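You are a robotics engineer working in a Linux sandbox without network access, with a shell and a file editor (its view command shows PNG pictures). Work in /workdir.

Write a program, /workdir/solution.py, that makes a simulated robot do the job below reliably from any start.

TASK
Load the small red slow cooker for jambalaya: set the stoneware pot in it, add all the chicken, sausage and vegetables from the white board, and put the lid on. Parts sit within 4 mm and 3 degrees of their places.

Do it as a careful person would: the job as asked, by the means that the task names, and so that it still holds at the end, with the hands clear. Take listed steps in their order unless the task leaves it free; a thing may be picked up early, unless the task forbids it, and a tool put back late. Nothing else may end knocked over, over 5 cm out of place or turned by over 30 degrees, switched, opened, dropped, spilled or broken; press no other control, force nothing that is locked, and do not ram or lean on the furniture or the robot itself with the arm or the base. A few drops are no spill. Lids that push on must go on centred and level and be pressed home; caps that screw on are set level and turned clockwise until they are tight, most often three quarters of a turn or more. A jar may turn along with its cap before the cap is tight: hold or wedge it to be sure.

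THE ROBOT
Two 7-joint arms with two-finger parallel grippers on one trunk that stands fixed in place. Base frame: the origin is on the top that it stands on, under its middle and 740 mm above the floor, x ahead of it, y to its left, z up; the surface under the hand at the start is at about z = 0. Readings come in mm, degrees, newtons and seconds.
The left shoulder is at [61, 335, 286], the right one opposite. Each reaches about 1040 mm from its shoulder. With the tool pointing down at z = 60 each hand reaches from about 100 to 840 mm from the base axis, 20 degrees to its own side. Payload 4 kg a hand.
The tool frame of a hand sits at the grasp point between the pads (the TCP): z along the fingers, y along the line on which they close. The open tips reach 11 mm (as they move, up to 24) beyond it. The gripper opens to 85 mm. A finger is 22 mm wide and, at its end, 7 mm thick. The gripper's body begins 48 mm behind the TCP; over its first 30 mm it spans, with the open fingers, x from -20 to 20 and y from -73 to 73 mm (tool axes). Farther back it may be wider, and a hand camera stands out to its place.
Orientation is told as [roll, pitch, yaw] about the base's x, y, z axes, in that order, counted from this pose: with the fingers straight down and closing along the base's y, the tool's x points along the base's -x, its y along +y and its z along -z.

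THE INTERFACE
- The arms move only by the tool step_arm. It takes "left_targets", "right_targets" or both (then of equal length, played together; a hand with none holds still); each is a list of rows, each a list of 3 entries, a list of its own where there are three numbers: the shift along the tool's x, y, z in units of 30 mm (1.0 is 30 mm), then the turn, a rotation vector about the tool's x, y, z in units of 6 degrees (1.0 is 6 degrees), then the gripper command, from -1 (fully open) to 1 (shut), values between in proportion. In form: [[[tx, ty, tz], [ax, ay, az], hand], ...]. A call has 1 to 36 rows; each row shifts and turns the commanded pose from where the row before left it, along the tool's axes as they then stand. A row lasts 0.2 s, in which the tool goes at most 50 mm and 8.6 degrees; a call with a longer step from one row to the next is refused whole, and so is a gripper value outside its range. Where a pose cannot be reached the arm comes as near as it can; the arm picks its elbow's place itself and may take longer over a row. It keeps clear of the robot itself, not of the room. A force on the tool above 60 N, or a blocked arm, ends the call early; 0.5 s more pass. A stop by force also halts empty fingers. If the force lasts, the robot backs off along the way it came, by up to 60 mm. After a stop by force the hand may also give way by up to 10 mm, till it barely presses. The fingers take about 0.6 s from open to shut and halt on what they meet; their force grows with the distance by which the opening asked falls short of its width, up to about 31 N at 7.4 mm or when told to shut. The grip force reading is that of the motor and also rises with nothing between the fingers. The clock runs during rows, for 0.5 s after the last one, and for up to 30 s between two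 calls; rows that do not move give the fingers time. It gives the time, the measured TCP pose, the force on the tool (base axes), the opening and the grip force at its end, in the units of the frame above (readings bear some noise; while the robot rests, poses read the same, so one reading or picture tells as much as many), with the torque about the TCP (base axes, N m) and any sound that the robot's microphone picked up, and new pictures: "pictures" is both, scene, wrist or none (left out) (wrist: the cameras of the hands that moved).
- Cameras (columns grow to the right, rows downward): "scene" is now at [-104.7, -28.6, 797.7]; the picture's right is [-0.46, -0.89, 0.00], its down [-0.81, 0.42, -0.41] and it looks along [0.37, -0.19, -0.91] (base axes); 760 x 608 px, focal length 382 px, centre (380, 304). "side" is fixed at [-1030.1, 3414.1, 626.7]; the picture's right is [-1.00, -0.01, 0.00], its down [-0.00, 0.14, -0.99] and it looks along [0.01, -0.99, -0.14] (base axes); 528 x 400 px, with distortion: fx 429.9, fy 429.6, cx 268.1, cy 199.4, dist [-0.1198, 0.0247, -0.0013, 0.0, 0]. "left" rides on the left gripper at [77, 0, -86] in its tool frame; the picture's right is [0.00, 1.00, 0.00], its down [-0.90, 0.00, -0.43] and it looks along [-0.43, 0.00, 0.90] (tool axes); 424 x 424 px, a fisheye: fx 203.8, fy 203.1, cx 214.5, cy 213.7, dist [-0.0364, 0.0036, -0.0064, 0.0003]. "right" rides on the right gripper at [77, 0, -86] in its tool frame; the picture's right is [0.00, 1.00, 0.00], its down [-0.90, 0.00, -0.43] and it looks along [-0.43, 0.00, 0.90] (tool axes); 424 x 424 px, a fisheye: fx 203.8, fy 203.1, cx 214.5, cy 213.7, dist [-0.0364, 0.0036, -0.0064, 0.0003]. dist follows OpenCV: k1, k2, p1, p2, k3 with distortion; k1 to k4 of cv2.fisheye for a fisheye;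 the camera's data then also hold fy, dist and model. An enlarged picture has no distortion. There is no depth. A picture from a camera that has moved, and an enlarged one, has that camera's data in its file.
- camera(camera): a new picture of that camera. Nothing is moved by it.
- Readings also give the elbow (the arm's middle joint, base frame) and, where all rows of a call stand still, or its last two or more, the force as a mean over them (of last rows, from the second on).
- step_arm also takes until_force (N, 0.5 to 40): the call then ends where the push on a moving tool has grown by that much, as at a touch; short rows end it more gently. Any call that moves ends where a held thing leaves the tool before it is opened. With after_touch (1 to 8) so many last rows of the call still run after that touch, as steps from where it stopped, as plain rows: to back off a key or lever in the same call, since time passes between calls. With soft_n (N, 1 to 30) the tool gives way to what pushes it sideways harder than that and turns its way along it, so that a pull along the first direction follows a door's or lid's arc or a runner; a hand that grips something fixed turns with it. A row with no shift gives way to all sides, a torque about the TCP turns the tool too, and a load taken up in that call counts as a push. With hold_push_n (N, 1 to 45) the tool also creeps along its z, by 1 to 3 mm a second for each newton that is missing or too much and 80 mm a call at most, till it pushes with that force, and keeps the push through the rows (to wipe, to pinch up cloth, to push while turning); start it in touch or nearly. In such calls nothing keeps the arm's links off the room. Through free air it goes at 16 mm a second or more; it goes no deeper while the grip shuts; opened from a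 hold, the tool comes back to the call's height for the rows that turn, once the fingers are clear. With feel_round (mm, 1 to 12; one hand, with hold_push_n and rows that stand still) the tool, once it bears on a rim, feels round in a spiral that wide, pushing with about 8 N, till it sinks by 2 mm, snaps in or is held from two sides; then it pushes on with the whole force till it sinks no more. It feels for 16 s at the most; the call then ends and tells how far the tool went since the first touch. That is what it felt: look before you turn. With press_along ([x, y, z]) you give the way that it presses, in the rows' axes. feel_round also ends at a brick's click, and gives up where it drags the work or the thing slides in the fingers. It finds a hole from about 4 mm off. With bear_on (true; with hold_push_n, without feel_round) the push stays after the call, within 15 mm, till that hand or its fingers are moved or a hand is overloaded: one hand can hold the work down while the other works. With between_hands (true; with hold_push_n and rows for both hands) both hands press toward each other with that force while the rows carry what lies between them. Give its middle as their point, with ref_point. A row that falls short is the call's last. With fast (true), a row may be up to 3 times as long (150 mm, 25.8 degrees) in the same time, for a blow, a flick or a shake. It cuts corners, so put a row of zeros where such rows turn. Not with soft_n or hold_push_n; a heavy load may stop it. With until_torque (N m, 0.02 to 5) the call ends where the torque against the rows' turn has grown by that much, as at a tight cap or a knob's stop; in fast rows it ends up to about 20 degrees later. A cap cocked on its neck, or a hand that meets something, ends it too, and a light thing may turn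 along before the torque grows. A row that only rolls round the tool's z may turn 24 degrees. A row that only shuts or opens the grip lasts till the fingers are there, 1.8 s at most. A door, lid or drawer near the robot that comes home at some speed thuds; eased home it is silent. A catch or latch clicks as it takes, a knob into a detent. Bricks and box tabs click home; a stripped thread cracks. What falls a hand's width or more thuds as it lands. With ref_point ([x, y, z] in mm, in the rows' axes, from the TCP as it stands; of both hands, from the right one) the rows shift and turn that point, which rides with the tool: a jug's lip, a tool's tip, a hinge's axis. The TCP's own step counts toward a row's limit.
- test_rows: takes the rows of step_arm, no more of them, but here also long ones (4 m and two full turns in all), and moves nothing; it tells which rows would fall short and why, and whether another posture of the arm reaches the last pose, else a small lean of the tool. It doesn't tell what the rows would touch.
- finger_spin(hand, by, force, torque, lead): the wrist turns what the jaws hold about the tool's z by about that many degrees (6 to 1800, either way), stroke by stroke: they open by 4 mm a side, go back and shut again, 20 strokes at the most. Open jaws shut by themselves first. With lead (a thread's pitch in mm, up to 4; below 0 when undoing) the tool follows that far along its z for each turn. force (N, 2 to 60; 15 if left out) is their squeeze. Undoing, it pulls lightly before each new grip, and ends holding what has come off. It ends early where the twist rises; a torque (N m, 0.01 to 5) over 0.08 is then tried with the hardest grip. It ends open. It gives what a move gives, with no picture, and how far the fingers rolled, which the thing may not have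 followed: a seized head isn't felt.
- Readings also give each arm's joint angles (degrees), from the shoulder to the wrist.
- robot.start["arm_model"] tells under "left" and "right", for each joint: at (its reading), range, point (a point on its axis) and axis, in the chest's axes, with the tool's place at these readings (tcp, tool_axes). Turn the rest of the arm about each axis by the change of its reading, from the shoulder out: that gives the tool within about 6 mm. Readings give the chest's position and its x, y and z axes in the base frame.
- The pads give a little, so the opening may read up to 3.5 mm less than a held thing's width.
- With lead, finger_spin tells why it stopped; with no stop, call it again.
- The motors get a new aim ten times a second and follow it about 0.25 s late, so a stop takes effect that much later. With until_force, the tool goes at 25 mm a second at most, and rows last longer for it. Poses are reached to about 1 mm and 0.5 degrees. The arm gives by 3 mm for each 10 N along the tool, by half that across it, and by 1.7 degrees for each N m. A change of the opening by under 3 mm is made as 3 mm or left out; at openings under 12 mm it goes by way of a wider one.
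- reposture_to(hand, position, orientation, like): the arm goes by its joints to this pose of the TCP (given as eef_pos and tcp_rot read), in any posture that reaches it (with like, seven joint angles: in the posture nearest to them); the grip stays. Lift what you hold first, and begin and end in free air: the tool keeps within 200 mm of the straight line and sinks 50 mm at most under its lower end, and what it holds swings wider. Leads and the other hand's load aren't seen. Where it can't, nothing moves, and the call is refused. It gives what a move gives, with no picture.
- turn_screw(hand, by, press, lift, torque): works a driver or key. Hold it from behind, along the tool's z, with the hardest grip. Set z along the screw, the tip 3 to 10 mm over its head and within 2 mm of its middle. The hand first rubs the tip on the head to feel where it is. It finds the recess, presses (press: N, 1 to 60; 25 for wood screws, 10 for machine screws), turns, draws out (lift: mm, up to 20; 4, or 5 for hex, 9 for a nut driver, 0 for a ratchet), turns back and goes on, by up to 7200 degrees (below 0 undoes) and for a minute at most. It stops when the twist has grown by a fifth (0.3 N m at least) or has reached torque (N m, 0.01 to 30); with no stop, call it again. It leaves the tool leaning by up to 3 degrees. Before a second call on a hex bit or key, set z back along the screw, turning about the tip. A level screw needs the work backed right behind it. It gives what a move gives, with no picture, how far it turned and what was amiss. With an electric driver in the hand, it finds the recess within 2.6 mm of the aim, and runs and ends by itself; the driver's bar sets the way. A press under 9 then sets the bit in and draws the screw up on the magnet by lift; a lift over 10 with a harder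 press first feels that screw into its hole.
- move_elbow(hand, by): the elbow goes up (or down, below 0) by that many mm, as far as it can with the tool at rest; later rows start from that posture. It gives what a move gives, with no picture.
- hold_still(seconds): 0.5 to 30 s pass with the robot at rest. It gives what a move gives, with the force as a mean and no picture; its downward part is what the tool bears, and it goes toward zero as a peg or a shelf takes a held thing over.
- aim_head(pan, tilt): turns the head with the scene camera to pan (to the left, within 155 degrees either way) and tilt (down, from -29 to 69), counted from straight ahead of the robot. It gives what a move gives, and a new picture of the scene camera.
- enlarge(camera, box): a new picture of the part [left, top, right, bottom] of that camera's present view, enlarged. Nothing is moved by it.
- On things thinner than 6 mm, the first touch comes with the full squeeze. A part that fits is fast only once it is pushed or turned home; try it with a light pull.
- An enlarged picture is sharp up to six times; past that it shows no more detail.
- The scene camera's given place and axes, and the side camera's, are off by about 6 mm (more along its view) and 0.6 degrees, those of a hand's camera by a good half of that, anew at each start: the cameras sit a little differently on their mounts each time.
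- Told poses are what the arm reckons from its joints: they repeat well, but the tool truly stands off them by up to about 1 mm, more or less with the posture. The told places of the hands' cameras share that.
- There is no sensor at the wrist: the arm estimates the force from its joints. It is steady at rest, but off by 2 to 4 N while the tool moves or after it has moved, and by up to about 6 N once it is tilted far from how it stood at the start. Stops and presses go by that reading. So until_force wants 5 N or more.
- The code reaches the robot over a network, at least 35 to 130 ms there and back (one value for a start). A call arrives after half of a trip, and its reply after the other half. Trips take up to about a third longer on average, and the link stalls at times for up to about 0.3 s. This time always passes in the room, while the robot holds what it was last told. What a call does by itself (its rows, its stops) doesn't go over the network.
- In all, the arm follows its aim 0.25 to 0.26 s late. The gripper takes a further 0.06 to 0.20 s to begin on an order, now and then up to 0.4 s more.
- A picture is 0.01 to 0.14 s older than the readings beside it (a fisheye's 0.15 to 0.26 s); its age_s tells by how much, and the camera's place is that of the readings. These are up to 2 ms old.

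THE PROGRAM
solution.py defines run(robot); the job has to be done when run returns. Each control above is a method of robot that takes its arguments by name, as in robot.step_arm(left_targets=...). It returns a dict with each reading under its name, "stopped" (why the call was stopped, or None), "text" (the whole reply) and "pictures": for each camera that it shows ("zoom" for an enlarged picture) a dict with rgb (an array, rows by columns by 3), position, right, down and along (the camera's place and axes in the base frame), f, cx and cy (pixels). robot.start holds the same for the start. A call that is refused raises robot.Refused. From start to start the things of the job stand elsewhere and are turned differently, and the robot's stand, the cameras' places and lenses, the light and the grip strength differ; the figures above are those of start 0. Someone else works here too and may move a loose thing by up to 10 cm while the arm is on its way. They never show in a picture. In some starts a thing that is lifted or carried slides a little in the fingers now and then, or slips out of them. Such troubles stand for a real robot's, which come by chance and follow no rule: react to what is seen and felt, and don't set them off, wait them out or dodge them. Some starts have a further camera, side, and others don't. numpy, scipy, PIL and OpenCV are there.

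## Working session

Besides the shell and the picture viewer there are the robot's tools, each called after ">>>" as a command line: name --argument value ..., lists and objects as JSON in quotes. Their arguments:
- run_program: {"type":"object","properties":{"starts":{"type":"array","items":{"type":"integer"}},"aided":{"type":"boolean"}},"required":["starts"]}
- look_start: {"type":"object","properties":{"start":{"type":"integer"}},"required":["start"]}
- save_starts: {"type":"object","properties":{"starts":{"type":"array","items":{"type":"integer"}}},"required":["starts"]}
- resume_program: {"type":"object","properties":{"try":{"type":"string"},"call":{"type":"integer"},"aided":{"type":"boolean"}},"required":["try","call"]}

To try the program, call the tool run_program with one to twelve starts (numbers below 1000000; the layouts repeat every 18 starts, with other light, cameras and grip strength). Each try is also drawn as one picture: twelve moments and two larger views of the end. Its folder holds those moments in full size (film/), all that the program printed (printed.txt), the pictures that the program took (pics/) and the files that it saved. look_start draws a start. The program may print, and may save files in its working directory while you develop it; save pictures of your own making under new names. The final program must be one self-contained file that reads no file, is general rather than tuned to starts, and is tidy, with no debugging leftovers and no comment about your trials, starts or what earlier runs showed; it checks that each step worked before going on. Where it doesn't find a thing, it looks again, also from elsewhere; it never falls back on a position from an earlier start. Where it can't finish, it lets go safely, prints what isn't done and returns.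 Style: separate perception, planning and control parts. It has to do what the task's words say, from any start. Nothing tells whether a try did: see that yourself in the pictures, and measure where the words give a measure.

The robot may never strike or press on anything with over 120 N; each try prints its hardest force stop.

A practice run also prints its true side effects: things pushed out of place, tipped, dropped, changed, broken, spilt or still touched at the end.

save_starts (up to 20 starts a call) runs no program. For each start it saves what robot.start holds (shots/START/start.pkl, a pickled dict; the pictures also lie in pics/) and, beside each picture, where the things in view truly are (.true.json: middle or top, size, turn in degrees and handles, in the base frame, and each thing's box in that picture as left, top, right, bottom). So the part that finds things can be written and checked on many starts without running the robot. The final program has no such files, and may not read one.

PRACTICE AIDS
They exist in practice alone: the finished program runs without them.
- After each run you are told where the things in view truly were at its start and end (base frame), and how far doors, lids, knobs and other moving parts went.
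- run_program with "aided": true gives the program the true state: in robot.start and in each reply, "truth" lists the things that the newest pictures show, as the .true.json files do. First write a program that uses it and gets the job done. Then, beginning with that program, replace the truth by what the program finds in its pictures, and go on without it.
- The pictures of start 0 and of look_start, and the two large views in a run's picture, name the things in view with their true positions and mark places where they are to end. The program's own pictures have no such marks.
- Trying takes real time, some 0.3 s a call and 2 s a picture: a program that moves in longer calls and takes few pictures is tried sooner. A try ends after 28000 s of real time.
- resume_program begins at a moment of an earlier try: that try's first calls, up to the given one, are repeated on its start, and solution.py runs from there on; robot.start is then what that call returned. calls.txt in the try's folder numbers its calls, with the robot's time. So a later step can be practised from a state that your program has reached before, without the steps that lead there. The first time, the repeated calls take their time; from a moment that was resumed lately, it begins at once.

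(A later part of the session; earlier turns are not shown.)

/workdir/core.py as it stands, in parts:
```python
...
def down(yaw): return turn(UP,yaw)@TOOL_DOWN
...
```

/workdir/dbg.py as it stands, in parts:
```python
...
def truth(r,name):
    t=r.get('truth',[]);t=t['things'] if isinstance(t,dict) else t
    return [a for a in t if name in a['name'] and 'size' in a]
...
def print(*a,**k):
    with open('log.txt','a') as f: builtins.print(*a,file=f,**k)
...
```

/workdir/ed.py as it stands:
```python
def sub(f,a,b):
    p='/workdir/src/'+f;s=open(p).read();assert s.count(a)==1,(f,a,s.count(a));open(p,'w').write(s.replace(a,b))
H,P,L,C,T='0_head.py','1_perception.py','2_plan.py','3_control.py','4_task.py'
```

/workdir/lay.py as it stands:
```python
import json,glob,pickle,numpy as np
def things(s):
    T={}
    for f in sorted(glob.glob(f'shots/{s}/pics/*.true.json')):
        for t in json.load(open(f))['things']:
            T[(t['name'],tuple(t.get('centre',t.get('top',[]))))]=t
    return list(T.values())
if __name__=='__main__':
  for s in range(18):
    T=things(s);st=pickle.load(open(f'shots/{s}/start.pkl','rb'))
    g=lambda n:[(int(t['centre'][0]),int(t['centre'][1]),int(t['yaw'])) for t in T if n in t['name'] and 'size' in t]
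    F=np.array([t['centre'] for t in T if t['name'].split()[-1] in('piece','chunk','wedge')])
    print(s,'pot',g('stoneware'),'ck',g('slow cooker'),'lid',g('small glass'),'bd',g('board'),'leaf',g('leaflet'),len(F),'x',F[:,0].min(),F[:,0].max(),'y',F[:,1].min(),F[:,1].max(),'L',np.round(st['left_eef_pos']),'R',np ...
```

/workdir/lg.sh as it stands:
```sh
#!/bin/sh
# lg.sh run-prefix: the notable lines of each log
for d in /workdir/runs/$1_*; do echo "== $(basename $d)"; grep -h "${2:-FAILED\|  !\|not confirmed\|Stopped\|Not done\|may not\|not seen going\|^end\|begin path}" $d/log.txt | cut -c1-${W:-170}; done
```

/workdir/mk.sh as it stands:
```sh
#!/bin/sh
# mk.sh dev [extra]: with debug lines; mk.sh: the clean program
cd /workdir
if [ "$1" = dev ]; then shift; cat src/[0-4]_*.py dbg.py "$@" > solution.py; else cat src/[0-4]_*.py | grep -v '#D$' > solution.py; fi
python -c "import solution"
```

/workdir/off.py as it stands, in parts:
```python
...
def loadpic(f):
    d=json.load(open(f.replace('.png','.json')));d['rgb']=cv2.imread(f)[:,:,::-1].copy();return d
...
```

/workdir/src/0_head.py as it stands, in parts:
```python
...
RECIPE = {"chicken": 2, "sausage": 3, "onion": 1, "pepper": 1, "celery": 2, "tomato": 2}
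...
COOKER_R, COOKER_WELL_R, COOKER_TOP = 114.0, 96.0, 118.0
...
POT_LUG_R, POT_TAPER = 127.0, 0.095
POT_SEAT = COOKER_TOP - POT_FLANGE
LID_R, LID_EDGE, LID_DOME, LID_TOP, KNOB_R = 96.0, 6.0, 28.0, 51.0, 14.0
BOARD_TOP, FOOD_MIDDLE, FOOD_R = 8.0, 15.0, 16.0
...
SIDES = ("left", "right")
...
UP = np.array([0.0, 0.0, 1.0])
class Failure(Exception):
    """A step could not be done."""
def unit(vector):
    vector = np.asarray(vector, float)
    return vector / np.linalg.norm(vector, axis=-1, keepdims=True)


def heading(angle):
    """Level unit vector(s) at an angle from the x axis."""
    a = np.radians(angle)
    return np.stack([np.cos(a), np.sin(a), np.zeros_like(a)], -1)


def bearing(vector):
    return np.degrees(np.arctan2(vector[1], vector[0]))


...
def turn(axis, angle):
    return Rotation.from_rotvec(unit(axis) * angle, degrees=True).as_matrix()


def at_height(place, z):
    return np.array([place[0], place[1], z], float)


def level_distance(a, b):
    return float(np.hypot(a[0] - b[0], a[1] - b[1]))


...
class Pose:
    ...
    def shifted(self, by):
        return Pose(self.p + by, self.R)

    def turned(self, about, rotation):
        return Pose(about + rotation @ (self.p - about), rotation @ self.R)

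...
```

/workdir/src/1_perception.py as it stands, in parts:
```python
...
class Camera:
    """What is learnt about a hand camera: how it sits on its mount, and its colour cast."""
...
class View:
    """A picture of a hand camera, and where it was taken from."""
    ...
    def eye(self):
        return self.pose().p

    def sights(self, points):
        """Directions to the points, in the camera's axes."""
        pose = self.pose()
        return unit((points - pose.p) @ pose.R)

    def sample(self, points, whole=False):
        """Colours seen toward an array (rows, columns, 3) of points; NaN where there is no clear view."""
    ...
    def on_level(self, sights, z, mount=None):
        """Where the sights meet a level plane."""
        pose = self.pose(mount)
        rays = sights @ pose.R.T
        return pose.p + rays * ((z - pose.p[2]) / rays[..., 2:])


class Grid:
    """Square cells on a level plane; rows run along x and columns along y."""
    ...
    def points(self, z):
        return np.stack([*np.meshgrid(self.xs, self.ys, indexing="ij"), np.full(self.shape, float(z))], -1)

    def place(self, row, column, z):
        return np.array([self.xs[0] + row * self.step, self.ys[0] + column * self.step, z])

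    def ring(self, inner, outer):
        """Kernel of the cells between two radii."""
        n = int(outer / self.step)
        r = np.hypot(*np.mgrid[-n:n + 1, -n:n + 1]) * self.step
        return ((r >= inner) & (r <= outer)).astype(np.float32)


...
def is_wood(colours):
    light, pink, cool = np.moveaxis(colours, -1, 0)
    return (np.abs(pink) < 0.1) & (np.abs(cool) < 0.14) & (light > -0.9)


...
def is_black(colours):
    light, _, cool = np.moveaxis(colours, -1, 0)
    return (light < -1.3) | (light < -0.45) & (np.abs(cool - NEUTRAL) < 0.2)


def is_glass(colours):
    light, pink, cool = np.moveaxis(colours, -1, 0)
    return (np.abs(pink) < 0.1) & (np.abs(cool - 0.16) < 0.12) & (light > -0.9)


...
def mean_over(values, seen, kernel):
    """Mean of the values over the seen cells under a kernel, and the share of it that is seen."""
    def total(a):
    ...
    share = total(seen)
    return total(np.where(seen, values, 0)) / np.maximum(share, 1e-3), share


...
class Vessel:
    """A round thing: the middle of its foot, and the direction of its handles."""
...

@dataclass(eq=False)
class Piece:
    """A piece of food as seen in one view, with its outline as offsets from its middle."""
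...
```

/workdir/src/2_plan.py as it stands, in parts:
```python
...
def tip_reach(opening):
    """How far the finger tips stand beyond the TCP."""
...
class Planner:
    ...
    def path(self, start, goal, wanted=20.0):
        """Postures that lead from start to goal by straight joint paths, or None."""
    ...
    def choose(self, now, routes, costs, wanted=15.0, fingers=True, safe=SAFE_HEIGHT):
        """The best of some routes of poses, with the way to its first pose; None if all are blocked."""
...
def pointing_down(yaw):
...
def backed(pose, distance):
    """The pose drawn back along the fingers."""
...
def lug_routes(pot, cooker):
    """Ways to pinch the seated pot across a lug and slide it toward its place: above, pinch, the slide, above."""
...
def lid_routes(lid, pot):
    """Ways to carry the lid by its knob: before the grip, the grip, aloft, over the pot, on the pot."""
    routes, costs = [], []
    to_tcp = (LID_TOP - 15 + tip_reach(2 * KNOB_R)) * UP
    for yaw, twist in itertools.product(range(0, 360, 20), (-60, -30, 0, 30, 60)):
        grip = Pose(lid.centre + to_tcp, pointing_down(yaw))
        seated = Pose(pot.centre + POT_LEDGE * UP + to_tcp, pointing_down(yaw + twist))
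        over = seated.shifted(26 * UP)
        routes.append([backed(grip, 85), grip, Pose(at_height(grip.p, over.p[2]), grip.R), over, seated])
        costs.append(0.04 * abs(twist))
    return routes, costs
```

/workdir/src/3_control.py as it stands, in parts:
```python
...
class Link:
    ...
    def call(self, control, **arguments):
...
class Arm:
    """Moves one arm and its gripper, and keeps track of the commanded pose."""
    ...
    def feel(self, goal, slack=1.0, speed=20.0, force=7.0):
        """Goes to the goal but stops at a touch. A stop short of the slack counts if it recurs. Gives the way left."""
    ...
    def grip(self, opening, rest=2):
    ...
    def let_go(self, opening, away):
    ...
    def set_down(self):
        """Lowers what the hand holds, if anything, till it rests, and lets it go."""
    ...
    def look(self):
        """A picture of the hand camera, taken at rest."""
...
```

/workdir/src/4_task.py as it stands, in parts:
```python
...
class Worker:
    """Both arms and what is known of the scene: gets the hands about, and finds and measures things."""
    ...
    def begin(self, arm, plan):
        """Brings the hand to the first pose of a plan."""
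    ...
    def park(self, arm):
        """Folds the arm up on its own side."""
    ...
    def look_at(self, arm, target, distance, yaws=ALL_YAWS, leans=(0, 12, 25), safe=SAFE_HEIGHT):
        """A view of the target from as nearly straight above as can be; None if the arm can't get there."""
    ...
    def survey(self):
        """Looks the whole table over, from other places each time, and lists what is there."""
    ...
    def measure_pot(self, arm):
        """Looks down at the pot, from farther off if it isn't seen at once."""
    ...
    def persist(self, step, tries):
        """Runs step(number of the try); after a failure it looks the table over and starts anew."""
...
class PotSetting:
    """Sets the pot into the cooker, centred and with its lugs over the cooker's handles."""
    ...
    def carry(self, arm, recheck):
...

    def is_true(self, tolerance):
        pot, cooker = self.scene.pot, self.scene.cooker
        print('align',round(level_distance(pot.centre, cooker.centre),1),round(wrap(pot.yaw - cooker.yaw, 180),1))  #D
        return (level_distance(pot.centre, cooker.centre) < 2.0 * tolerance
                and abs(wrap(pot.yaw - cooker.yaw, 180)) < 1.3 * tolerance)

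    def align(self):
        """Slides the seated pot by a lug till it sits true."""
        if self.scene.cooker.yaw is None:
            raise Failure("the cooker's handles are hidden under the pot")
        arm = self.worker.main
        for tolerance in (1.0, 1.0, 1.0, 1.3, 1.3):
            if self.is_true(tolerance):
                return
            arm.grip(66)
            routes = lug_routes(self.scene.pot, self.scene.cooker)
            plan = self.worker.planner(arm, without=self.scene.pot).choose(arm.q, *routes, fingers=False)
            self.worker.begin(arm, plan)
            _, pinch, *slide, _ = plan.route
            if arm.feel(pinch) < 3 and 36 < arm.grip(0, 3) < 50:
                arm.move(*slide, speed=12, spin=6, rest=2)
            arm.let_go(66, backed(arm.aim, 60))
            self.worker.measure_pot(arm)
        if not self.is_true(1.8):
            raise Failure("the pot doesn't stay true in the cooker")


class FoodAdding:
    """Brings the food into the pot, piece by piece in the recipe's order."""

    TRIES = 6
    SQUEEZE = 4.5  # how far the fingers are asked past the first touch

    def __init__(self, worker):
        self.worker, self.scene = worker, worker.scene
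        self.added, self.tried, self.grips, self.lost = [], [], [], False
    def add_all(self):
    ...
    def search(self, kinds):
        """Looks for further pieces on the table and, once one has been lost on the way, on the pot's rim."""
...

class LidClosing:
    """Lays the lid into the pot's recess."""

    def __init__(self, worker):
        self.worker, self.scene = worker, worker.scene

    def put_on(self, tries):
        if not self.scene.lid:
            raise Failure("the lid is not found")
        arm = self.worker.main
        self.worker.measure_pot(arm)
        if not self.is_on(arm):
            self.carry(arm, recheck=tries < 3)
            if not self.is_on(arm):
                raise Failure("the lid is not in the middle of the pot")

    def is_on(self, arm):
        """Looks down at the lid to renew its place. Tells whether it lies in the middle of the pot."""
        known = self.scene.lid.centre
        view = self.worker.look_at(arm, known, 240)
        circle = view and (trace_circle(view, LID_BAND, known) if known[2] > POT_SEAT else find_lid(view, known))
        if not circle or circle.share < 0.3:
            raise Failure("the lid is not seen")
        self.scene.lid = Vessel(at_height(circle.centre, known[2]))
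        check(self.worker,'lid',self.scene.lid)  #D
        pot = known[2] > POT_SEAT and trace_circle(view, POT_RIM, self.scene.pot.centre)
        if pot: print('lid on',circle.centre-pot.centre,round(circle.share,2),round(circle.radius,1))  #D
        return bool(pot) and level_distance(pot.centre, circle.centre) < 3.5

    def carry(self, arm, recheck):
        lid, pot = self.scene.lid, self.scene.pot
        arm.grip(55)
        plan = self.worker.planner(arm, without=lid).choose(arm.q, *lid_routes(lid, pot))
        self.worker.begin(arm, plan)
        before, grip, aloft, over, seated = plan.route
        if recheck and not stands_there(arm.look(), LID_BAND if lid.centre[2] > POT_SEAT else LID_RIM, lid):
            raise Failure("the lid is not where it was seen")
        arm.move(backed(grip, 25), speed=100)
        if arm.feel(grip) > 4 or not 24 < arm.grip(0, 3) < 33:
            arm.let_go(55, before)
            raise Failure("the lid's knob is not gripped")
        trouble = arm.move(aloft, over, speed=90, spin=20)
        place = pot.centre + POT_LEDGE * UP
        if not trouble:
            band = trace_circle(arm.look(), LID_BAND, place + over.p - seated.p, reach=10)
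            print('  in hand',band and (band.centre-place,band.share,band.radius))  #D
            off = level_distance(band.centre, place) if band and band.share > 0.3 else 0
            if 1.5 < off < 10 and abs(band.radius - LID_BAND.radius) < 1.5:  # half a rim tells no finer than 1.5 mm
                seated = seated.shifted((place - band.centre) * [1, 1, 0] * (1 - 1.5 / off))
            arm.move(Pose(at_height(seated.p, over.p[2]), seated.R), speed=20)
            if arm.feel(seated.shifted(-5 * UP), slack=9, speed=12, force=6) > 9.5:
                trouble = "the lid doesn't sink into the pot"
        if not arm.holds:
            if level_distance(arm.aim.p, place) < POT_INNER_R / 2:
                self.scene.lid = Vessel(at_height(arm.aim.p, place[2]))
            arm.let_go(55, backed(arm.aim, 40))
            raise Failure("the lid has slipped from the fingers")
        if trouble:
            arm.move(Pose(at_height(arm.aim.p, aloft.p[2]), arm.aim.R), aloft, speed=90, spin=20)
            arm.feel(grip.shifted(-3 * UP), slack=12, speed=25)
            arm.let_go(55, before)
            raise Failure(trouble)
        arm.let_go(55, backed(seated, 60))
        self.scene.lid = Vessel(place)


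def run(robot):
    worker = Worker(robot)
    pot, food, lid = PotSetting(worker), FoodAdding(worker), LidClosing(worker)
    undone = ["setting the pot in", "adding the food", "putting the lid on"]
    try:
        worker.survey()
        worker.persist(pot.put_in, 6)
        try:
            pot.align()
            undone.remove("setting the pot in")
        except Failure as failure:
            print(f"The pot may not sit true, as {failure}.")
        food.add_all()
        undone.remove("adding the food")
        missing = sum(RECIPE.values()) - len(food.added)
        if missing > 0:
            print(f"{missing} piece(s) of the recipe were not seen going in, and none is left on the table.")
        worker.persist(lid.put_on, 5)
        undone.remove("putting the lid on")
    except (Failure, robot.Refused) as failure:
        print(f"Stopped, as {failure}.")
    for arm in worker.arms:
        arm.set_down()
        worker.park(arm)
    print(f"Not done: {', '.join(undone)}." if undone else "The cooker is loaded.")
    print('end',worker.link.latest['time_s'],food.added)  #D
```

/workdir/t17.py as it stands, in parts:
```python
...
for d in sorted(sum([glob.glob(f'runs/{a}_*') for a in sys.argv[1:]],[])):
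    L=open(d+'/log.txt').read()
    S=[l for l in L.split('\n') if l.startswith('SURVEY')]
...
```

```bash
cd /workdir && grep -H "^FAILED put\|^Stopped" runs/0[234]*/log.txt | grep -v "^runs/04[04]" | sed 's|runs/||; s|/log.txt||' | cut -c1-150
```

```text
020_start4:Stopped, as a piece of food can't be picked up.
020_start6:FAILED put_in the pot's rim is not gripped
020_start6:FAILED put_on the lid has slipped from the fingers
025_start1:FAILED put_in the pot is not where it was seen
025_start3:FAILED put_on the lid's knob is not gripped
036_start11:FAILED put_in the pot is not where it was seen
037_start54:FAILED put_in the pot is not where it was seen
037_start57:FAILED put_on the lid doesn't sink into the pot
039_start106:FAILED put_in the pot is not where it was seen
039_start124:FAILED put_in the pot is not where it was seen
039_start124:FAILED put_in the pot is not where it was seen
039_start124:FAILED put_in the pot is not where it was seen
039_start124:FAILED put_on the lid has slipped from the fingers
```

```bash
cd /workdir && for d in 020_start6 039_start124; do grep -B4 -A6 "lid has slipped" runs/$d/log.txt | cut -c1-200; echo; done; grep -h -B1 "held thing left" runs/0[234]*/log.txt | grep -c "held thing"
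```

```text
  lid [ 542.4 -112.2    0. ] None TRUE small glass lid err [ 1.4 -1.2] z [0.0, 51.0] yaw -87.0 tilt 0
  stands (0.71, array([-0.9,  0.5,  3. ]), 97.2)
  feel 0.0 None [-1.9 -0.1  0.9]
    ! 496 step_arm stopped in row 5 (right hand): the held thing left the tool; the commanded pose is now the measured one
FAILED put_on the lid has slipped from the fingers
SURVEY t 879.6 (705.0, -700.0) leaf [array([500.,  25., 500., 445.]), array([ 480., -659.,  510., -241.])] ('cooker', array([ 298.4, -240.4,   -0. ])) ('pot', array([ 298.7, -240.8,   36. ])) ('lid', 
    0
  pot circle (0.85, array([ 298.4, -241.1,  128.5]), 108.3)
  yaw 90.0 [0.2 0.4]
  pot [ 298.4 -241.1   36. ] 90.3 TRUE black stoneware pot err [ 0.4 -1.1] z [36.0, 132.0] yaw 90.0 tilt 0 yawerr 0.3
  lid [ 540.8 -113.     0. ] None TRUE small glass lid err [ 0.8 -1. ] z [0.0, 51.0] yaw -87.0 tilt 0

  lid [542.7  58.9   0. ] None TRUE small glass lid err [ 0.7 -0.1] z [0.0, 51.0] yaw -82.0 tilt 0
  stands (0.71, array([-1.1, -0.1,  3. ]), 97.2)
  feel 0.0 None [ 1.5 -2.   2.5]
    ! 741 step_arm stopped in row 5 (right hand): the held thing left the tool; the commanded pose is now the measured one
FAILED put_on the lid has slipped from the fingers
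SURVEY t 1236.0 (745.0, -545.0) leaf [array([545., 180., 545., 600.]), array([ 550., -490.,  550.,  -70.])] ('cooker', array([ 235.7, -101.1,    0. ])) ('pot', array([ 236.4, -100.5,   36. ])) ('lid',
    0
  pot circle (0.85, array([ 236.2, -100.6,  128.5]), 108.5)
  yaw 98.0 [-1.4 -1.2]
  pot [ 236.2 -100.6   36. ] 96.7 TRUE black stoneware pot err [ 0.2 -0.6] z [36.0, 132.0] yaw 97.0 tilt 0 yawerr -0.3
  lid [543.7  59.1   0. ] None TRUE small glass lid err [ 0.7 -0.9] z [0.0, 51.0] yaw -82.0 tilt 0

131
```

```bash
cd /workdir && cat > exp.py <<'E'
FoodAdding.add_all=lambda s:None
_lr=lid_routes;ST={'n':0}
def lid_routes(lid,pot):
    ST['n']+=1
    if ST['n']==1:
        k={-2:45,-1:80,0:115,1:150,2:185}.get(round((pot.centre[1]+240)/50),115);off=k*unit((lid.centre-pot.centre)*[1,1,0]);print('OFF',k)
        pot=Vessel(pot.centre+off);ST['pot']=pot
    return _lr(lid,pot)
_move=Arm.move
def move(s,*r,**k):
    t=_move(s,*r,**k)
    if ST['n']==1 and len(r)==2 and k.get('speed')==90 and s.holds:
        s.grip(45,3);s.link.call('hold_still',seconds=2);s.look();print('LID',truth(s.link.seen,'small glass'));return 'left'
    return t
Arm.move=move
E
./mk.sh dev exp.py
```

```text
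(no output)
```

>>> run_program --starts '[72,73,75,76]' --aided true

```text
start 72: the program ran to its end; ended at 431 s after 244 calls; force stops 0; side effects: none; picture: runs/047_start72/film.png
truly, at the start (base frame, mm): small red slow cooker middle [306.0, -190.0, 59.0], turned -90.0 degrees; black stoneware pot middle [286.0, -476.0, 48.0], turned -84.0 degrees; chicken piece middle [333.0, 53.0, 20.0], turned -176.0 degrees; chicken piece middle [307.0, 1.0, 20.0], turned -146.0 degrees; tomato chunk middle [336.0, 107.0, 18.0], turned 9.0 degrees; tomato chunk middle [240.0, 5.0, 18.0], turned 173.0 degrees; celery piece middle [84.0, 42.0, 9.0], turned 159.0 degrees; celery piece middle [49.0, 135.0, 9.0], turned 154.0 degrees; bell pepper piece middle [221.0, 131.0, 17.0], turned 9.0 degrees; onion wedge middle [420.0, 147.0, 10.0], turned 121.0 degrees; sausage piece middle [151.0, 111.0, 17.0], turned 82.0 degrees; sausage piece middle [391.0, 206.0, 12.0], turned -101.0 degrees; sausage piece middle [244.0, 178.0, 20.0], turned -102.0 degrees; small glass lid middle [504.0, -46.0, 26.0], turned -95.0 degrees; shrimp platter leaflet middle [592.0, 285.0, 133.0], turned -90.0 degrees; cooked shrimp middle [399.0, 309.0, 16.0], turned -5.0 degrees
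truly, at the end (base frame, mm): small red slow cooker middle [306.0, -190.0, 59.0], turned -90.0 degrees; black stoneware pot middle [297.0, -190.0, 84.0], turned -89.0 degrees; chicken piece middle [333.0, 53.0, 20.0], turned -176.0 degrees; chicken piece middle [307.0, 1.0, 20.0], turned -146.0 degrees; tomato chunk middle [336.0, 107.0, 18.0], turned 9.0 degrees; tomato chunk middle [240.0, 5.0, 18.0], turned 173.0 degrees; celery piece middle [84.0, 42.0, 9.0], turned 159.0 degrees; celery piece middle [49.0, 135.0, 9.0], turned 154.0 degrees; bell pepper piece middle [221.0, 131.0, 17.0], turned 9.0 degrees; onion wedge middle [420.0, 147.0, 10.0], turned 121.0 degrees; sausage piece middle [151.0, 111.0, 17.0], turned 82.0 degrees; sausage piece middle [391.0, 206.0, 12.0], turned -101.0 degrees; sausage piece middle [244.0, 178.0, 20.0], turned -102.0 degrees; small glass lid middle [433.0, -95.0, 90.0], turned -82.0 degrees; jambalaya leaflet middle [561.0, -405.0, 133.0], turned -86.0 degrees; cooked shrimp middle [219.0, 475.0, 16.0], turned -20.0 degrees
truly, parts that move: small cooker dial turns from 0 (shut) to 180 (open) degrees: 0 at the start, 0 to 0 on the way, 0 at the end

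start 73: the program ran to its end; ended at 466 s after 268 calls; force stops 0; side effects: none; picture: runs/047_start73/film.png
truly, at the start (base frame, mm): small red slow cooker middle [356.0, -140.0, 59.0], turned -90.0 degrees; black stoneware pot middle [320.0, -481.0, 48.0], turned -138.0 degrees; chicken piece middle [358.0, 97.0, 20.0], turned 115.0 degrees; chicken piece middle [262.0, 32.0, 20.0], turned 78.0 degrees; tomato chunk middle [469.0, 212.0, 10.0], turned -81.0 degrees; tomato chunk middle [372.0, 170.0, 18.0], turned -26.0 degrees; celery piece middle [269.0, 108.0, 17.0], turned 108.0 degrees; celery piece middle [315.0, 300.0, 14.0], turned 143.0 degrees; bell pepper piece middle [144.0, 157.0, 9.0], turned -33.0 degrees; onion wedge middle [139.0, 90.0, 10.0], turned -171.0 degrees; sausage piece middle [159.0, 9.0, 12.0], turned 48.0 degrees; sausage piece middle [177.0, -172.0, 12.0], turned 61.0 degrees; sausage piece middle [102.0, 229.0, 12.0], turned -134.0 degrees; small glass lid middle [567.0, 5.0, 26.0], turned -99.0 degrees; shrimp platter leaflet middle [642.0, 335.0, 133.0], turned -90.0 degrees; cooked shrimp middle [449.0, 359.0, 16.0], turned -5.0 degrees
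truly, at the end (base frame, mm): small red slow cooker middle [356.0, -140.0, 59.0], turned -90.0 degrees; black stoneware pot middle [345.0, -144.0, 84.0], turned -90.0 degrees; chicken piece middle [358.0, 97.0, 20.0], turned 115.0 degrees; chicken piece middle [262.0, 32.0, 20.0], turned 78.0 degrees; tomato chunk middle [469.0, 212.0, 10.0], turned -81.0 degrees; tomato chunk middle [372.0, 170.0, 18.0], turned -26.0 degrees; celery piece middle [269.0, 108.0, 17.0], turned 108.0 degrees; celery piece middle [315.0, 300.0, 14.0], turned 143.0 degrees; bell pepper piece middle [144.0, 157.0, 9.0], turned -33.0 degrees; onion wedge middle [139.0, 90.0, 10.0], turned -171.0 degrees; sausage piece middle [159.0, 9.0, 12.0], turned 48.0 degrees; sausage piece middle [177.0, -172.0, 12.0], turned 61.0 degrees; sausage piece middle [102.0, 229.0, 12.0], turned -134.0 degrees; small glass lid middle [509.0, -37.0, 82.0], turned -91.0 degrees; cooked shrimp middle [269.0, 525.0, 16.0], turned -20.0 degrees; cooked shrimp middle [268.0, 442.0, 16.0], turned 20.0 degrees
truly, parts that move: small cooker dial turns from 0 (shut) to 180 (open) degrees: 0 at the start, 0 to 0 on the way, 0 at the end

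start 75: the program ran to its end; ended at 480 s after 265 calls; force stops 0; side effects: none; picture: runs/047_start75/film.png
truly, at the start (base frame, mm): small red slow cooker middle [264.0, -250.0, 59.0], turned -86.0 degrees; black stoneware pot middle [265.0, -552.0, 48.0], turned -100.0 degrees; chicken piece middle [198.0, -63.0, 20.0], turned 152.0 degrees; chicken piece middle [334.0, 127.0, 20.0], turned -157.0 degrees; tomato chunk middle [274.0, 4.0, 18.0], turned 18.0 degrees; tomato chunk middle [423.0, 145.0, 10.0], turned -81.0 degrees; celery piece middle [187.0, 5.0, 17.0], turned 144.0 degrees; celery piece middle [252.0, 197.0, 13.0], turned -108.0 degrees; bell pepper piece middle [433.0, 85.0, 9.0], turned 118.0 degrees; sausage piece middle [108.0, 53.0, 12.0], turned -92.0 degrees; sausage piece middle [343.0, 18.0, 20.0], turned 120.0 degrees; sausage piece middle [317.0, 183.0, 17.0], turned 116.0 degrees; small glass lid middle [509.0, -95.0, 26.0], turned -81.0 degrees; jambalaya leaflet middle [579.0, -447.0, 133.0], turned -85.0 degrees; shrimp platter leaflet middle [592.0, 235.0, 133.0], turned -90.0 degrees; cooked shrimp middle [399.0, 259.0, 16.0], turned -5.0 degrees
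truly, at the end (base frame, mm): small red slow cooker middle [264.0, -250.0, 59.0], turned -86.0 degrees; black stoneware pot middle [257.0, -251.0, 84.0], turned -86.0 degrees; chicken piece middle [198.0, -63.0, 20.0], turned 152.0 degrees; chicken piece middle [334.0, 127.0, 20.0], turned -157.0 degrees; tomato chunk middle [274.0, 4.0, 18.0], turned 18.0 degrees; tomato chunk middle [423.0, 145.0, 10.0], turned -81.0 degrees; celery piece middle [187.0, 5.0, 17.0], turned 144.0 degrees; celery piece middle [252.0, 197.0, 13.0], turned -108.0 degrees; bell pepper piece middle [433.0, 85.0, 9.0], turned 118.0 degrees; onion wedge middle [44.0, -142.0, 10.0], turned 40.0 degrees; sausage piece middle [108.0, 53.0, 12.0], turned -92.0 degrees; sausage piece middle [343.0, 18.0, 20.0], turned 120.0 degrees; sausage piece middle [317.0, 183.0, 17.0], turned 116.0 degrees; small glass lid middle [374.0, -179.0, 97.0], turned -69.0 degrees; cooked shrimp middle [219.0, 425.0, 16.0], turned -20.0 degrees; blue shrimp platter middle [318.0, 630.0, 12.0], turned -90.0 degrees
truly, parts that move: small cooker dial turns from 0 (shut) to 180 (open) degrees: 0 at the start, 0 to 0 on the way, 0 at the end

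start 76: the program ran to its end; ended at 483 s after 267 calls; force stops 0; side effects: none; picture: runs/047_start76/film.png
truly, at the start (base frame, mm): small red slow cooker middle [356.0, -290.0, 59.0], turned -90.0 degrees; black stoneware pot middle [368.0, -611.0, 48.0], turned 26.0 degrees; chicken piece middle [505.0, 79.0, 12.0], turned -125.0 degrees; chicken piece middle [75.0, 91.0, 12.0], turned 89.0 degrees; tomato chunk middle [130.0, 200.0, 10.0], turned 83.0 degrees; tomato chunk middle [105.0, -101.0, 10.0], turned -60.0 degrees; celery piece middle [318.0, 143.0, 9.0], turned 97.0 degrees; celery piece middle [172.0, -258.0, 9.0], turned -1.0 degrees; bell pepper piece middle [178.0, -68.0, 9.0], turned -2.0 degrees; onion wedge middle [372.0, -27.0, 18.0], turned 30.0 degrees; sausage piece middle [294.0, -50.0, 20.0], turned 90.0 degrees; sausage piece middle [412.0, 115.0, 16.0], turned 128.0 degrees; sausage piece middle [294.0, 0.0, 20.0], turned 64.0 degrees; small glass lid middle [548.0, -149.0, 26.0], turned -100.0 degrees; small cooker dial middle [227.0, -290.0, 49.0], turned to 0.0 degrees (shut 0.0, open 180.0); jambalaya leaflet middle [642.0, -490.0, 133.0], turned -90.0 degrees
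truly, at the end (base frame, mm): small red slow cooker middle [356.0, -290.0, 59.0], turned -90.0 degrees; black stoneware pot middle [348.0, -288.0, 84.0], turned 91.0 degrees; chicken piece middle [505.0, 79.0, 12.0], turned -125.0 degrees; chicken piece middle [75.0, 91.0, 12.0], turned 89.0 degrees; tomato chunk middle [130.0, 200.0, 10.0], turned 83.0 degrees; tomato chunk middle [105.0, -101.0, 10.0], turned -60.0 degrees; celery piece middle [318.0, 143.0, 9.0], turned 97.0 degrees; celery piece middle [172.0, -258.0, 9.0], turned -1.0 degrees; bell pepper piece middle [178.0, -68.0, 9.0], turned -2.0 degrees; onion wedge middle [372.0, -27.0, 18.0], turned 30.0 degrees; sausage piece middle [294.0, -50.0, 20.0], turned 90.0 degrees; sausage piece middle [412.0, 115.0, 16.0], turned 128.0 degrees; sausage piece middle [294.0, 0.0, 20.0], turned 64.0 degrees; small glass lid middle [480.0, -218.0, 93.0], turned -84.0 degrees; small cooker dial middle [227.0, -290.0, 49.0], turned to 0.0 degrees (shut 0.0, open 180.0); blue shrimp platter middle [368.0, 580.0, 12.0], turned -90.0 degrees
truly, parts that move: small cooker dial turns from 0 (shut) to 180 (open) degrees: 0 at the start, 0 to 0 on the way, 0 at the end
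```

```bash
cd /workdir && W=230 ./lg.sh 047 "OFF\|^LID\|FAILED\|Stopped\|Not done\|lid on\|passed\|blocked"
```

```text
== 047_start72
OFF 150
LID [{'name': 'small glass lid', 'centre': [433.0, -95.0, 90.0], 'size': [192.0, 192.0, 51.0], 'yaw': -82.0, 'tilt': 51, 'foot_top_z': [-31.0, 211.0], 'handles': [[444.0, -87.0, 101.0]]}]
FAILED put_on the lid has slipped from the fingers
FAILED put_on the lid is not seen
FAILED put_on the lid is not seen
FAILED put_on the lid is not seen
Stopped, as the lid is not seen.
Not done: putting the lid on.
== 047_start73
OFF 185
LID [{'name': 'small glass lid', 'centre': [509.0, -37.0, 82.0], 'size': [192.0, 192.0, 51.0], 'yaw': -91.0, 'tilt': 41, 'foot_top_z': [-26.0, 190.0], 'handles': [[519.0, -31.0, 95.0]]}]
FAILED put_on the lid has slipped from the fingers
FAILED put_on the lid is not seen
FAILED put_on the lid is not seen
FAILED put_on the lid is not seen
Stopped, as the lid is not seen.
Not done: putting the lid on.
== 047_start75
OFF 115
LID [{'name': 'small glass lid', 'centre': [374.0, -179.0, 97.0], 'size': [192.0, 192.0, 51.0], 'yaw': -69.0, 'tilt': 62, 'foot_top_z': [-25.0, 218.0], 'handles': [[387.0, -171.0, 105.0]]}]
FAILED put_on the lid has slipped from the fingers
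FAILED put_on the lid is not seen
FAILED put_on the lid is not seen
FAILED put_on the lid is not seen
Stopped, as the lid is not seen.
Not done: putting the lid on.
== 047_start76
OFF 80
LID [{'name': 'small glass lid', 'centre': [480.0, -218.0, 93.0], 'size': [192.0, 192.0, 51.0], 'yaw': -84.0, 'tilt': 56, 'foot_top_z': [-33.0, 218.0], 'handles': [[493.0, -211.0, 103.0]]}]
FAILED put_on the lid has slipped from the fingers
FAILED put_on the lid is not seen
FAILED put_on the lid is not seen
FAILED put_on the lid is not seen
Stopped, as the lid is not seen.
Not done: putting the lid on.
```

```bash
cd /workdir && cat > t18.py <<'E'
from off import *
import sys,re,ast
def load(d):
    L=open(d+'/log.txt').read();t=ast.literal_eval(re.search(r'^LID (.*)$',L,re.M).group(1))[0]
    S=[l for l in L.split('\n') if l.startswith('SURVEY')]
    k=np.array([float(x) for x in re.search(r"cooker', array\(\[(.*?)\]",S[-1]).group(1).split(',')])
    call=int(re.findall(r'^(\d+)',open(d+'/calls.txt').read(),re.M)[-1])
    cams={h:Camera() for h in SIDES};vs=[]
    fs=[f for f in sorted(glob.glob(d+'/pics/*.png'),key=lambda f:int(os.path.basename(f).split('_')[0])) if f.endswith(('left.png','right.png'))]
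    for f in fs:
        h='left' if 'left' in f else 'right';v=View(loadpic(f),cams[h]);v.file=f;vs.append(v)
    return t,k,vs
if __name__=='__main__':
    rows=[]
    for d in sorted(glob.glob('runs/047_*')):
        t,k,vs=load(d);c=np.array(t['centre']);vs=vs[-22:]
        hi=sorted([v for v in vs if v.eye[2]>440],key=lambda v:level_distance(v.eye,c))[:2]
        rows.append(np.vstack([cv2.resize(cv2.imread(v.file)[:300,40:380],None,fx=1,fy=1) for v in hi+[vs[-1]]]))
    cv2.imwrite('v/x.png',np.hstack(rows))
E
python t18.py
```

```text
(no output)
```

View /workdir/v/x.png

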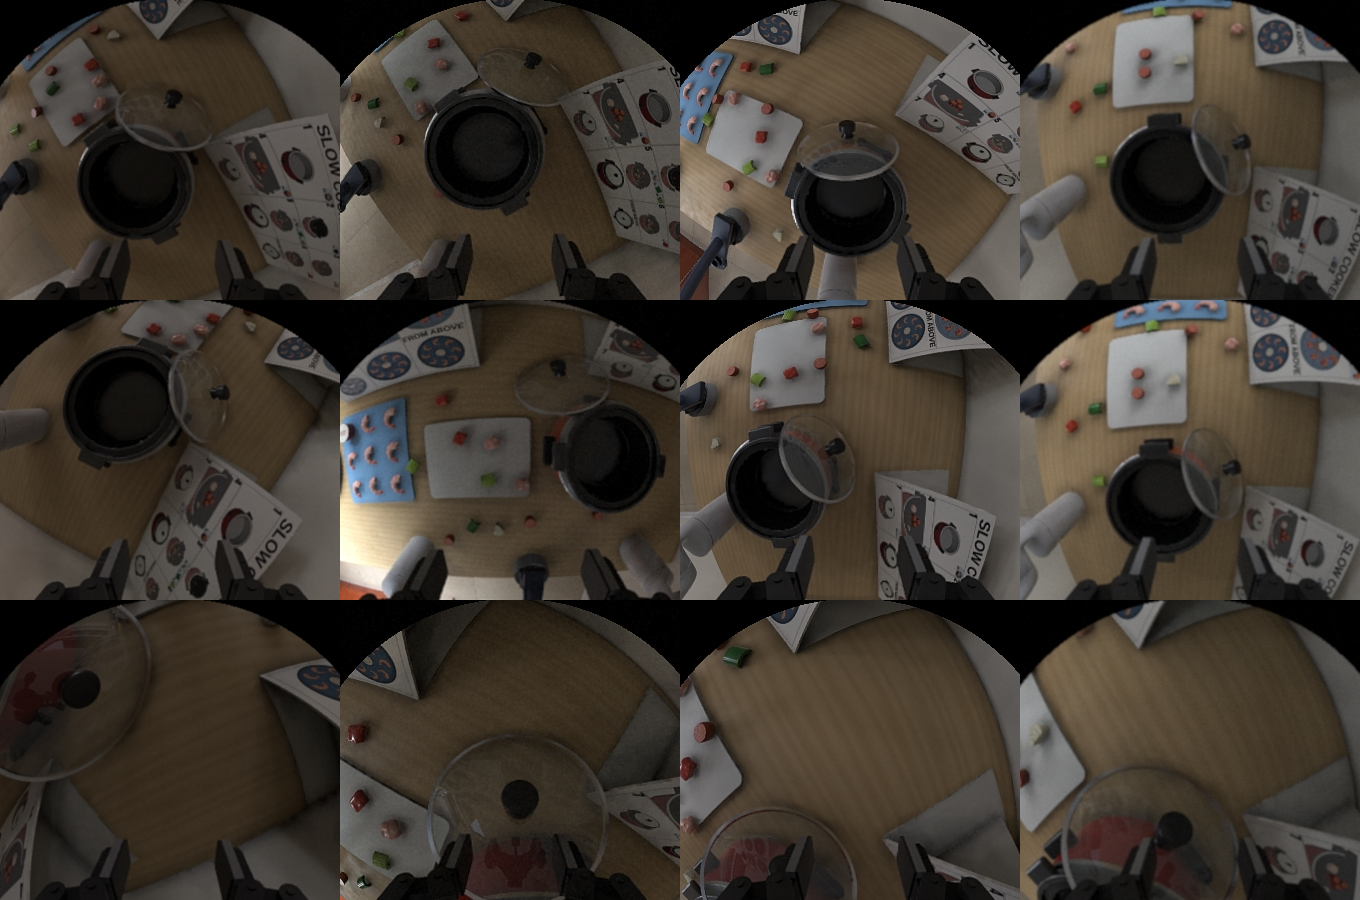

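```bash
cd /workdir && cp -r src src_bak_047 && python - <<'E'
from ed import *
sub(H,"LID_R, LID_EDGE, LID_DOME, LID_TOP, KNOB_R = 96.0, 6.0, 28.0, 51.0, 14.0","LID_R, LID_EDGE, LID_DOME, LID_TOP = 96.0, 6.0, 28.0, 51.0\nKNOB_R, KNOB_MIDDLE = 14.0, 42.0")
sub(P,'''@dataclass(eq=False)
class Piece:''','''def find_knob(views, near):
    """The middle of the lid's knob at whatever height: a black spot amid glass in each of the views. Or None."""
    grid, heights = Grid.around(near, 140, 2.5), np.arange(30, 125, 2.5)
    scores = np.ones((len(heights), *grid.shape))
    for view, (level, z) in itertools.product(views, enumerate(heights)):
        colours = view.sample(grid.points(z))
        seen = np.isfinite(colours[..., 0])
        spot, share = mean_over(is_black(colours), seen, grid.ring(0, KNOB_R + 3))
        around, _ = mean_over(is_wood(colours) | is_glass(colours), seen, grid.ring(KNOB_R + 10, KNOB_R + 18))
        scores[level] *= spot * share * np.minimum(around / 0.6, 1)
    level, row, column = np.unravel_index(scores.argmax(), scores.shape)
    print('  knob',grid.place(row, column, heights[level]),round(scores.max()**(1/max(1,len(views))),2))  #D
    return grid.place(row, column, heights[level]) if len(views) > 1 and scores.max() > 0.5 ** len(views) else None


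@dataclass(eq=False)
class Piece:''')
sub(L,'''        costs.append(0.04 * abs(twist))
    return routes, costs
''','''        costs.append(0.04 * abs(twist))
    return routes, costs


def righting_routes(knob, pot, place):
    """Ways to lay a lid that leans on the cooker flat at a place: before the grip, the grip, three poses aloft, down."""
    out, tilts = unit((knob - pot.centre) * [1, 1, 0]), np.radians(np.arange(53))
    tilt = np.degrees(np.interp(knob[2], LID_R * np.sin(tilts) + KNOB_MIDDLE * np.cos(tilts), tilts))
    axis, over = np.cross(UP, out), at_height(place, knob[2] + 25)
    routes, costs = [], []
    for askew, flip in itertools.product((0, 15, 30), (0, 180)):
        R = turn(axis, tilt - askew) @ pointing_down(bearing(out) + flip)
        grip = backed(Pose(knob, R), tip_reach(2 * KNOB_R) - 6)
        moved = grip.shifted(over - knob)
        level = moved.turned(over, turn(axis, -tilt))
        routes.append([backed(grip, 70), grip, grip.shifted(15 * UP + 15 * out), moved, level,
                       level.shifted((KNOB_MIDDLE - over[2]) * UP)])
        costs.append(0.2 * askew)
    return routes, costs
''')
E
cat >> t18.py <<'E'
    for d in sorted(glob.glob('runs/047_*')):
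        t,k,vs=load(d);c=np.array(t['centre']);vs=vs[-22:]
        hi=sorted([v for v in vs if v.eye[2]>350 and np.isfinite(v.sample(c[None,None])).all()],key=lambda v:level_distance(v.eye,c))[:3]
        print(t['handles'],[v.eye for v in hi]);print('   ',find_knob(hi,c),find_knob(hi[:2],c))
E
D=1 python t18.py
```

```text
[[444.0, -87.0, 101.0]] [array([ 419.6, -130.9,  470.6]), array([ 400.6, -181.1,  469.5]), array([399. ,  50.9, 469.6])]
  knob [443.  -87.5  90. ] 0.66
  knob [448. -75.  30.] 0.67
    [443.  -87.5  90. ] [448. -75.  30.]
[[519.0, -31.0, 95.0]] [array([ 420.3, -131.2,  469.9]), array([398.8,  49.7, 470.4]), array([419.8, 100. , 470. ])]
  knob [516.5 -34.5  87.5] 0.74
  knob [516.5 -32.   82.5] 0.76
    [516.5 -34.5  87.5] [516.5 -32.   82.5]
[[387.0, -171.0, 105.0]] [array([ 398.8, -180.1,  471.2]), array([ 420. , -130. ,  470.9]), array([ 259.2, -251.3,  377.7])]
  knob [ 379.  -176.5   77.5] 0.74
  knob [ 249.  -131.5   47.5] 0.87
    [ 379.  -176.5   77.5] [ 249.  -131.5   47.5]
[[493.0, -211.0, 103.0]] [array([ 399.6, -179.8,  471.8]), array([ 418.9, -129.5,  471.3]), array([ 348.4, -286.2,  376.7])]
  knob [ 440.  -325.5  112.5] 0.7
  knob [ 355.  -175.5   42.5] 0.92
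    [ 440.  -325.5  112.5] [ 355.  -175.5   42.5]
```

```bash
cd /workdir && python - <<'E'
from ed import *
s=open('/workdir/src/'+P).read();a=s.index('def find_knob');b=s.index('@dataclass(eq=False)')
s=s[:a]+'''def find_knob(views, pot, near):
    """The middle of the lid's knob beside the pot, at whatever height: a black spot amid glass in all the views."""
    grid = Grid.around(near, 130, 2.5)
    points = np.array([grid.points(z) for z in np.arange(30, 125, 2.5)])
    scores = 1.0 * (np.linalg.norm((points - pot.centre)[..., :2], axis=3) > POT_LUG_R + 10)
    for view in views:
        colours = view.sample(grid.points(near[2]))
        seen = np.isfinite(colours[..., 0])
        spot, share = mean_over(is_black(colours), seen, grid.ring(0, KNOB_R + 4))
        around, _ = mean_over(is_wood(colours) | is_glass(colours), seen, grid.ring(KNOB_R + 10, KNOB_R + 18))
        cells = (view.on_level(view.sights(points), near[2]) - grid.place(0, 0, 0))[..., :2] / grid.step
        scores *= ndimage.map_coordinates(spot * share * np.minimum(around / 0.6, 1), np.moveaxis(cells, 3, 0), order=1)
    print('  knob',points.reshape(-1, 3)[scores.argmax()],round(scores.max()**(1/max(1,len(views))),2),len(views))  #D
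    return points.reshape(-1, 3)[scores.argmax()] if len(views) > 1 and scores.max() > 0.4 ** len(views) else None


'''+s[b:]
open('/workdir/src/'+P,'w').write(s)

sub(T,'''    def is_true(self, tolerance):
        pot, cooker = self.scene.pot, self.scene.cooker
        print(''','''    def is_true(self, tolerance):
        pot, cooker = self.scene.pot, self.scene.cooker
        if not self.scene.pot_is_in or None in (pot.yaw, cooker.yaw):
            return False
        print(''')
s=open('/workdir/src/'+T).read();a=s.index('    def align(self)');b=s.index('class FoodAdding')
s=s[:a]+'''    def align(self, at_first=1.0):
        """Makes the seated pot sit true, as far as that can be done."""
        with contextlib.suppress(Failure):
            for tolerance in (at_first, 1.0, 1.0, 1.3, 1.3):
                if self.is_true(tolerance) or None in (self.scene.pot.yaw, self.scene.cooker.yaw):
                    return
                self.slide(self.worker.main)
                self.worker.measure_pot(self.worker.main)

    def slide(self, arm):
        """Slides the pot toward its place by a lug."""
        arm.grip(66)
        routes = lug_routes(self.scene.pot, self.scene.cooker)
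        plan = self.worker.planner(arm, without=self.scene.pot).choose(arm.q, *routes, fingers=False)
        self.worker.begin(arm, plan)
        _, pinch, *slide, _ = plan.route
        if arm.feel(pinch) < 3 and 36 < arm.grip(0, 3) < 50:
            arm.move(*slide, speed=12, spin=6, rest=2)
        arm.let_go(66, backed(arm.aim, 60))


'''+s[b:]
a=s.index('class LidClosing');b=s.index('    def is_on(self, arm)')
s=s[:a]+'''class LidClosing:
    """Lays the lid into the pot's recess."""

    def __init__(self, worker, pot_setting):
        self.worker, self.scene, self.pot_setting = worker, worker.scene, pot_setting
        self.fallen = False

    def put_on(self, tries):
        if not self.scene.lid:
            raise Failure("the lid is not found")
        arm = self.worker.main
        if self.fallen:
            self.lay_flat(arm, tries)
        self.worker.measure_pot(arm)
        if self.scene.lid.centre[2] < POT_SEAT:
            self.pot_setting.align(at_first=1.6)
        if not self.is_on(arm):
            self.carry(arm, recheck=tries < 3)
            if not self.is_on(arm):
                raise Failure("the lid is not in the middle of the pot")

    def lay_flat(self, arm, tries):
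        """If the fallen lid leans on the cooker, takes it by its knob and lays it where it lay before."""
        pot, place = self.scene.pot, self.scene.lid.centre
        way = bearing(place - pot.centre)
        near = pot.centre + (COOKER_R + 60) * heading(way) + (LID_R - POT_SEAT) * UP
        views = [self.worker.look_at(arm, near + 70 * heading(way + 40 * tries + side), 290, leans=(0,), safe=290)
                 for side in (0, 120, 240)]
        knob = find_knob([view for view in views if view], pot, near)
        if knob is None or knob[2] < LID_TOP + 10:
            return
        arm.grip(60)
        planner = self.worker.planner(arm, without=self.scene.lid)
        plan = planner.choose(arm.q, *righting_routes(knob, pot, place), safe=290)
        self.worker.begin(arm, plan)
        before, grip, *aloft, down = plan.route
        print('  righting',round(plan.score,1),plan.index,grip.p,truth(arm.link.seen,'small glass'))  #D
        if arm.feel(grip, force=5) > 10 or not 24 < arm.grip(0, 3) < 36:
            arm.let_go(60, before)
            raise Failure("the leaning lid's knob is not gripped")
        arm.move(*aloft, speed=50, spin=20)
        arm.feel(down.shifted(-8 * UP), slack=30, speed=25)
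        arm.let_go(60, backed(arm.aim, 70))
        self.lay_flat(arm, tries + 1) if False else None

'''.replace("        self.lay_flat(arm, tries + 1) if False else None\n","")+s[b:]
a=s.index('def run(robot)')
s=s[:a]+'''def run(robot):
    worker = Worker(robot)
    pot, food = PotSetting(worker), FoodAdding(worker)
    lid = LidClosing(worker, pot)
    undone = ["adding the food", "putting the lid on"]
    try:
        worker.survey()
        worker.persist(pot.put_in, 6)
        pot.align()
        food.add_all()
        undone.remove("adding the food")
        missing = sum(RECIPE.values()) - len(food.added)
        if missing > 0:
            print(f"{missing} piece(s) of the recipe were not seen going in, and none is seen left outside.")
        worker.persist(lid.put_on, 6)
        undone.remove("putting the lid on")
    except (Failure, robot.Refused) as failure:
        print(f"Stopped, as {failure}.")
    for arm in worker.arms:
        arm.set_down()
        worker.park(arm)
    if not pot.is_true(1.8):
        undone.insert(0, "setting the pot true in the cooker")
    print(f"Not done: {', '.join(undone)}." if undone else "The cooker is loaded.")
    print('end',worker.link.latest['time_s'],food.added)  #D
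'''
open('/workdir/src/'+T,'w').write(s)
sub(T,'''                self.scene.lid = Vessel(at_height(arm.aim.p, place[2]))
            arm.let_go(55, backed(arm.aim, 40))
''','''                self.scene.lid = Vessel(at_height(arm.aim.p, place[2]))
            self.fallen = self.scene.lid.centre[2] < POT_SEAT
            arm.let_go(55, backed(arm.aim, 40))
''')
E
sed -i 's/if tries:/if tries:/' src/4_task.py; ./mk.sh dev exp.py; sed -n '/^class LidClosing/,/^def run/p' src/4_task.py | tail -45
```

```text
        self.scene.lid = Vessel(at_height(circle.centre, known[2]))
        check(self.worker,'lid',self.scene.lid)  #D
        pot = known[2] > POT_SEAT and trace_circle(view, POT_RIM, self.scene.pot.centre)
        if pot: print('lid on',circle.centre-pot.centre,round(circle.share,2),round(circle.radius,1))  #D
        return bool(pot) and level_distance(pot.centre, circle.centre) < 3.5

    def carry(self, arm, recheck):
        lid, pot = self.scene.lid, self.scene.pot
        arm.grip(55)
        plan = self.worker.planner(arm, without=lid).choose(arm.q, *lid_routes(lid, pot))
        self.worker.begin(arm, plan)
        before, grip, aloft, over, seated = plan.route
        if recheck and not stands_there(arm.look(), LID_BAND if lid.centre[2] > POT_SEAT else LID_RIM, lid):
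            raise Failure("the lid is not where it was seen")
        arm.move(backed(grip, 25), speed=100)
        if arm.feel(grip) > 4 or not 24 < arm.grip(0, 3) < 33:
            arm.let_go(55, before)
            raise Failure("the lid's knob is not gripped")
        trouble = arm.move(aloft, over, speed=90, spin=20)
        place = pot.centre + POT_LEDGE * UP
        if not trouble:
            band = trace_circle(arm.look(), LID_BAND, place + over.p - seated.p, reach=10)
            print('  in hand',band and (band.centre-place,band.share,band.radius))  #D
            off = level_distance(band.centre, place) if band and band.share > 0.3 else 0
            if 1.5 < off < 10 and abs(band.radius - LID_BAND.radius) < 1.5:  # half a rim tells no finer than 1.5 mm
                seated = seated.shifted((place - band.centre) * [1, 1, 0] * (1 - 1.5 / off))
            arm.move(Pose(at_height(seated.p, over.p[2]), seated.R), speed=20)
            if arm.feel(seated.shifted(-5 * UP), slack=9, speed=12, force=6) > 9.5:
                trouble = "the lid doesn't sink into the pot"
        if not arm.holds:
            if level_distance(arm.aim.p, place) < POT_INNER_R / 2:
                self.scene.lid = Vessel(at_height(arm.aim.p, place[2]))
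            self.fallen = self.scene.lid.centre[2] < POT_SEAT
            arm.let_go(55, backed(arm.aim, 40))
            raise Failure("the lid has slipped from the fingers")
        if trouble:
            arm.move(Pose(at_height(arm.aim.p, aloft.p[2]), arm.aim.R), aloft, speed=90, spin=20)
            arm.feel(grip.shifted(-3 * UP), slack=12, speed=25)
            arm.let_go(55, before)
            raise Failure(trouble)
        arm.let_go(55, backed(seated, 60))
        self.scene.lid = Vessel(place)


def run(robot):
```

```bash
cd /workdir && python - <<'E'
from ed import *
sub(T,"        self.fallen = False\n","")
sub(T,"            self.fallen = self.scene.lid.centre[2] < POT_SEAT\n","")
sub(T,'''        arm = self.worker.main
        if self.fallen:
            self.lay_flat(arm, tries)
        self.worker.measure_pot(arm)
        if self.scene.lid.centre[2] < POT_SEAT:
''','''        arm, on_table = self.worker.main, self.scene.lid.centre[2] < POT_SEAT
        if on_table and tries:
            self.lay_flat(arm, tries)
        self.worker.measure_pot(arm)
        if on_table:
''')
sub(T,'"""If the fallen lid leans on the cooker, takes it','"""If the lid has fallen and leans on the cooker, takes it')
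E
./mk.sh dev exp.py
```

```text
(no output)
```

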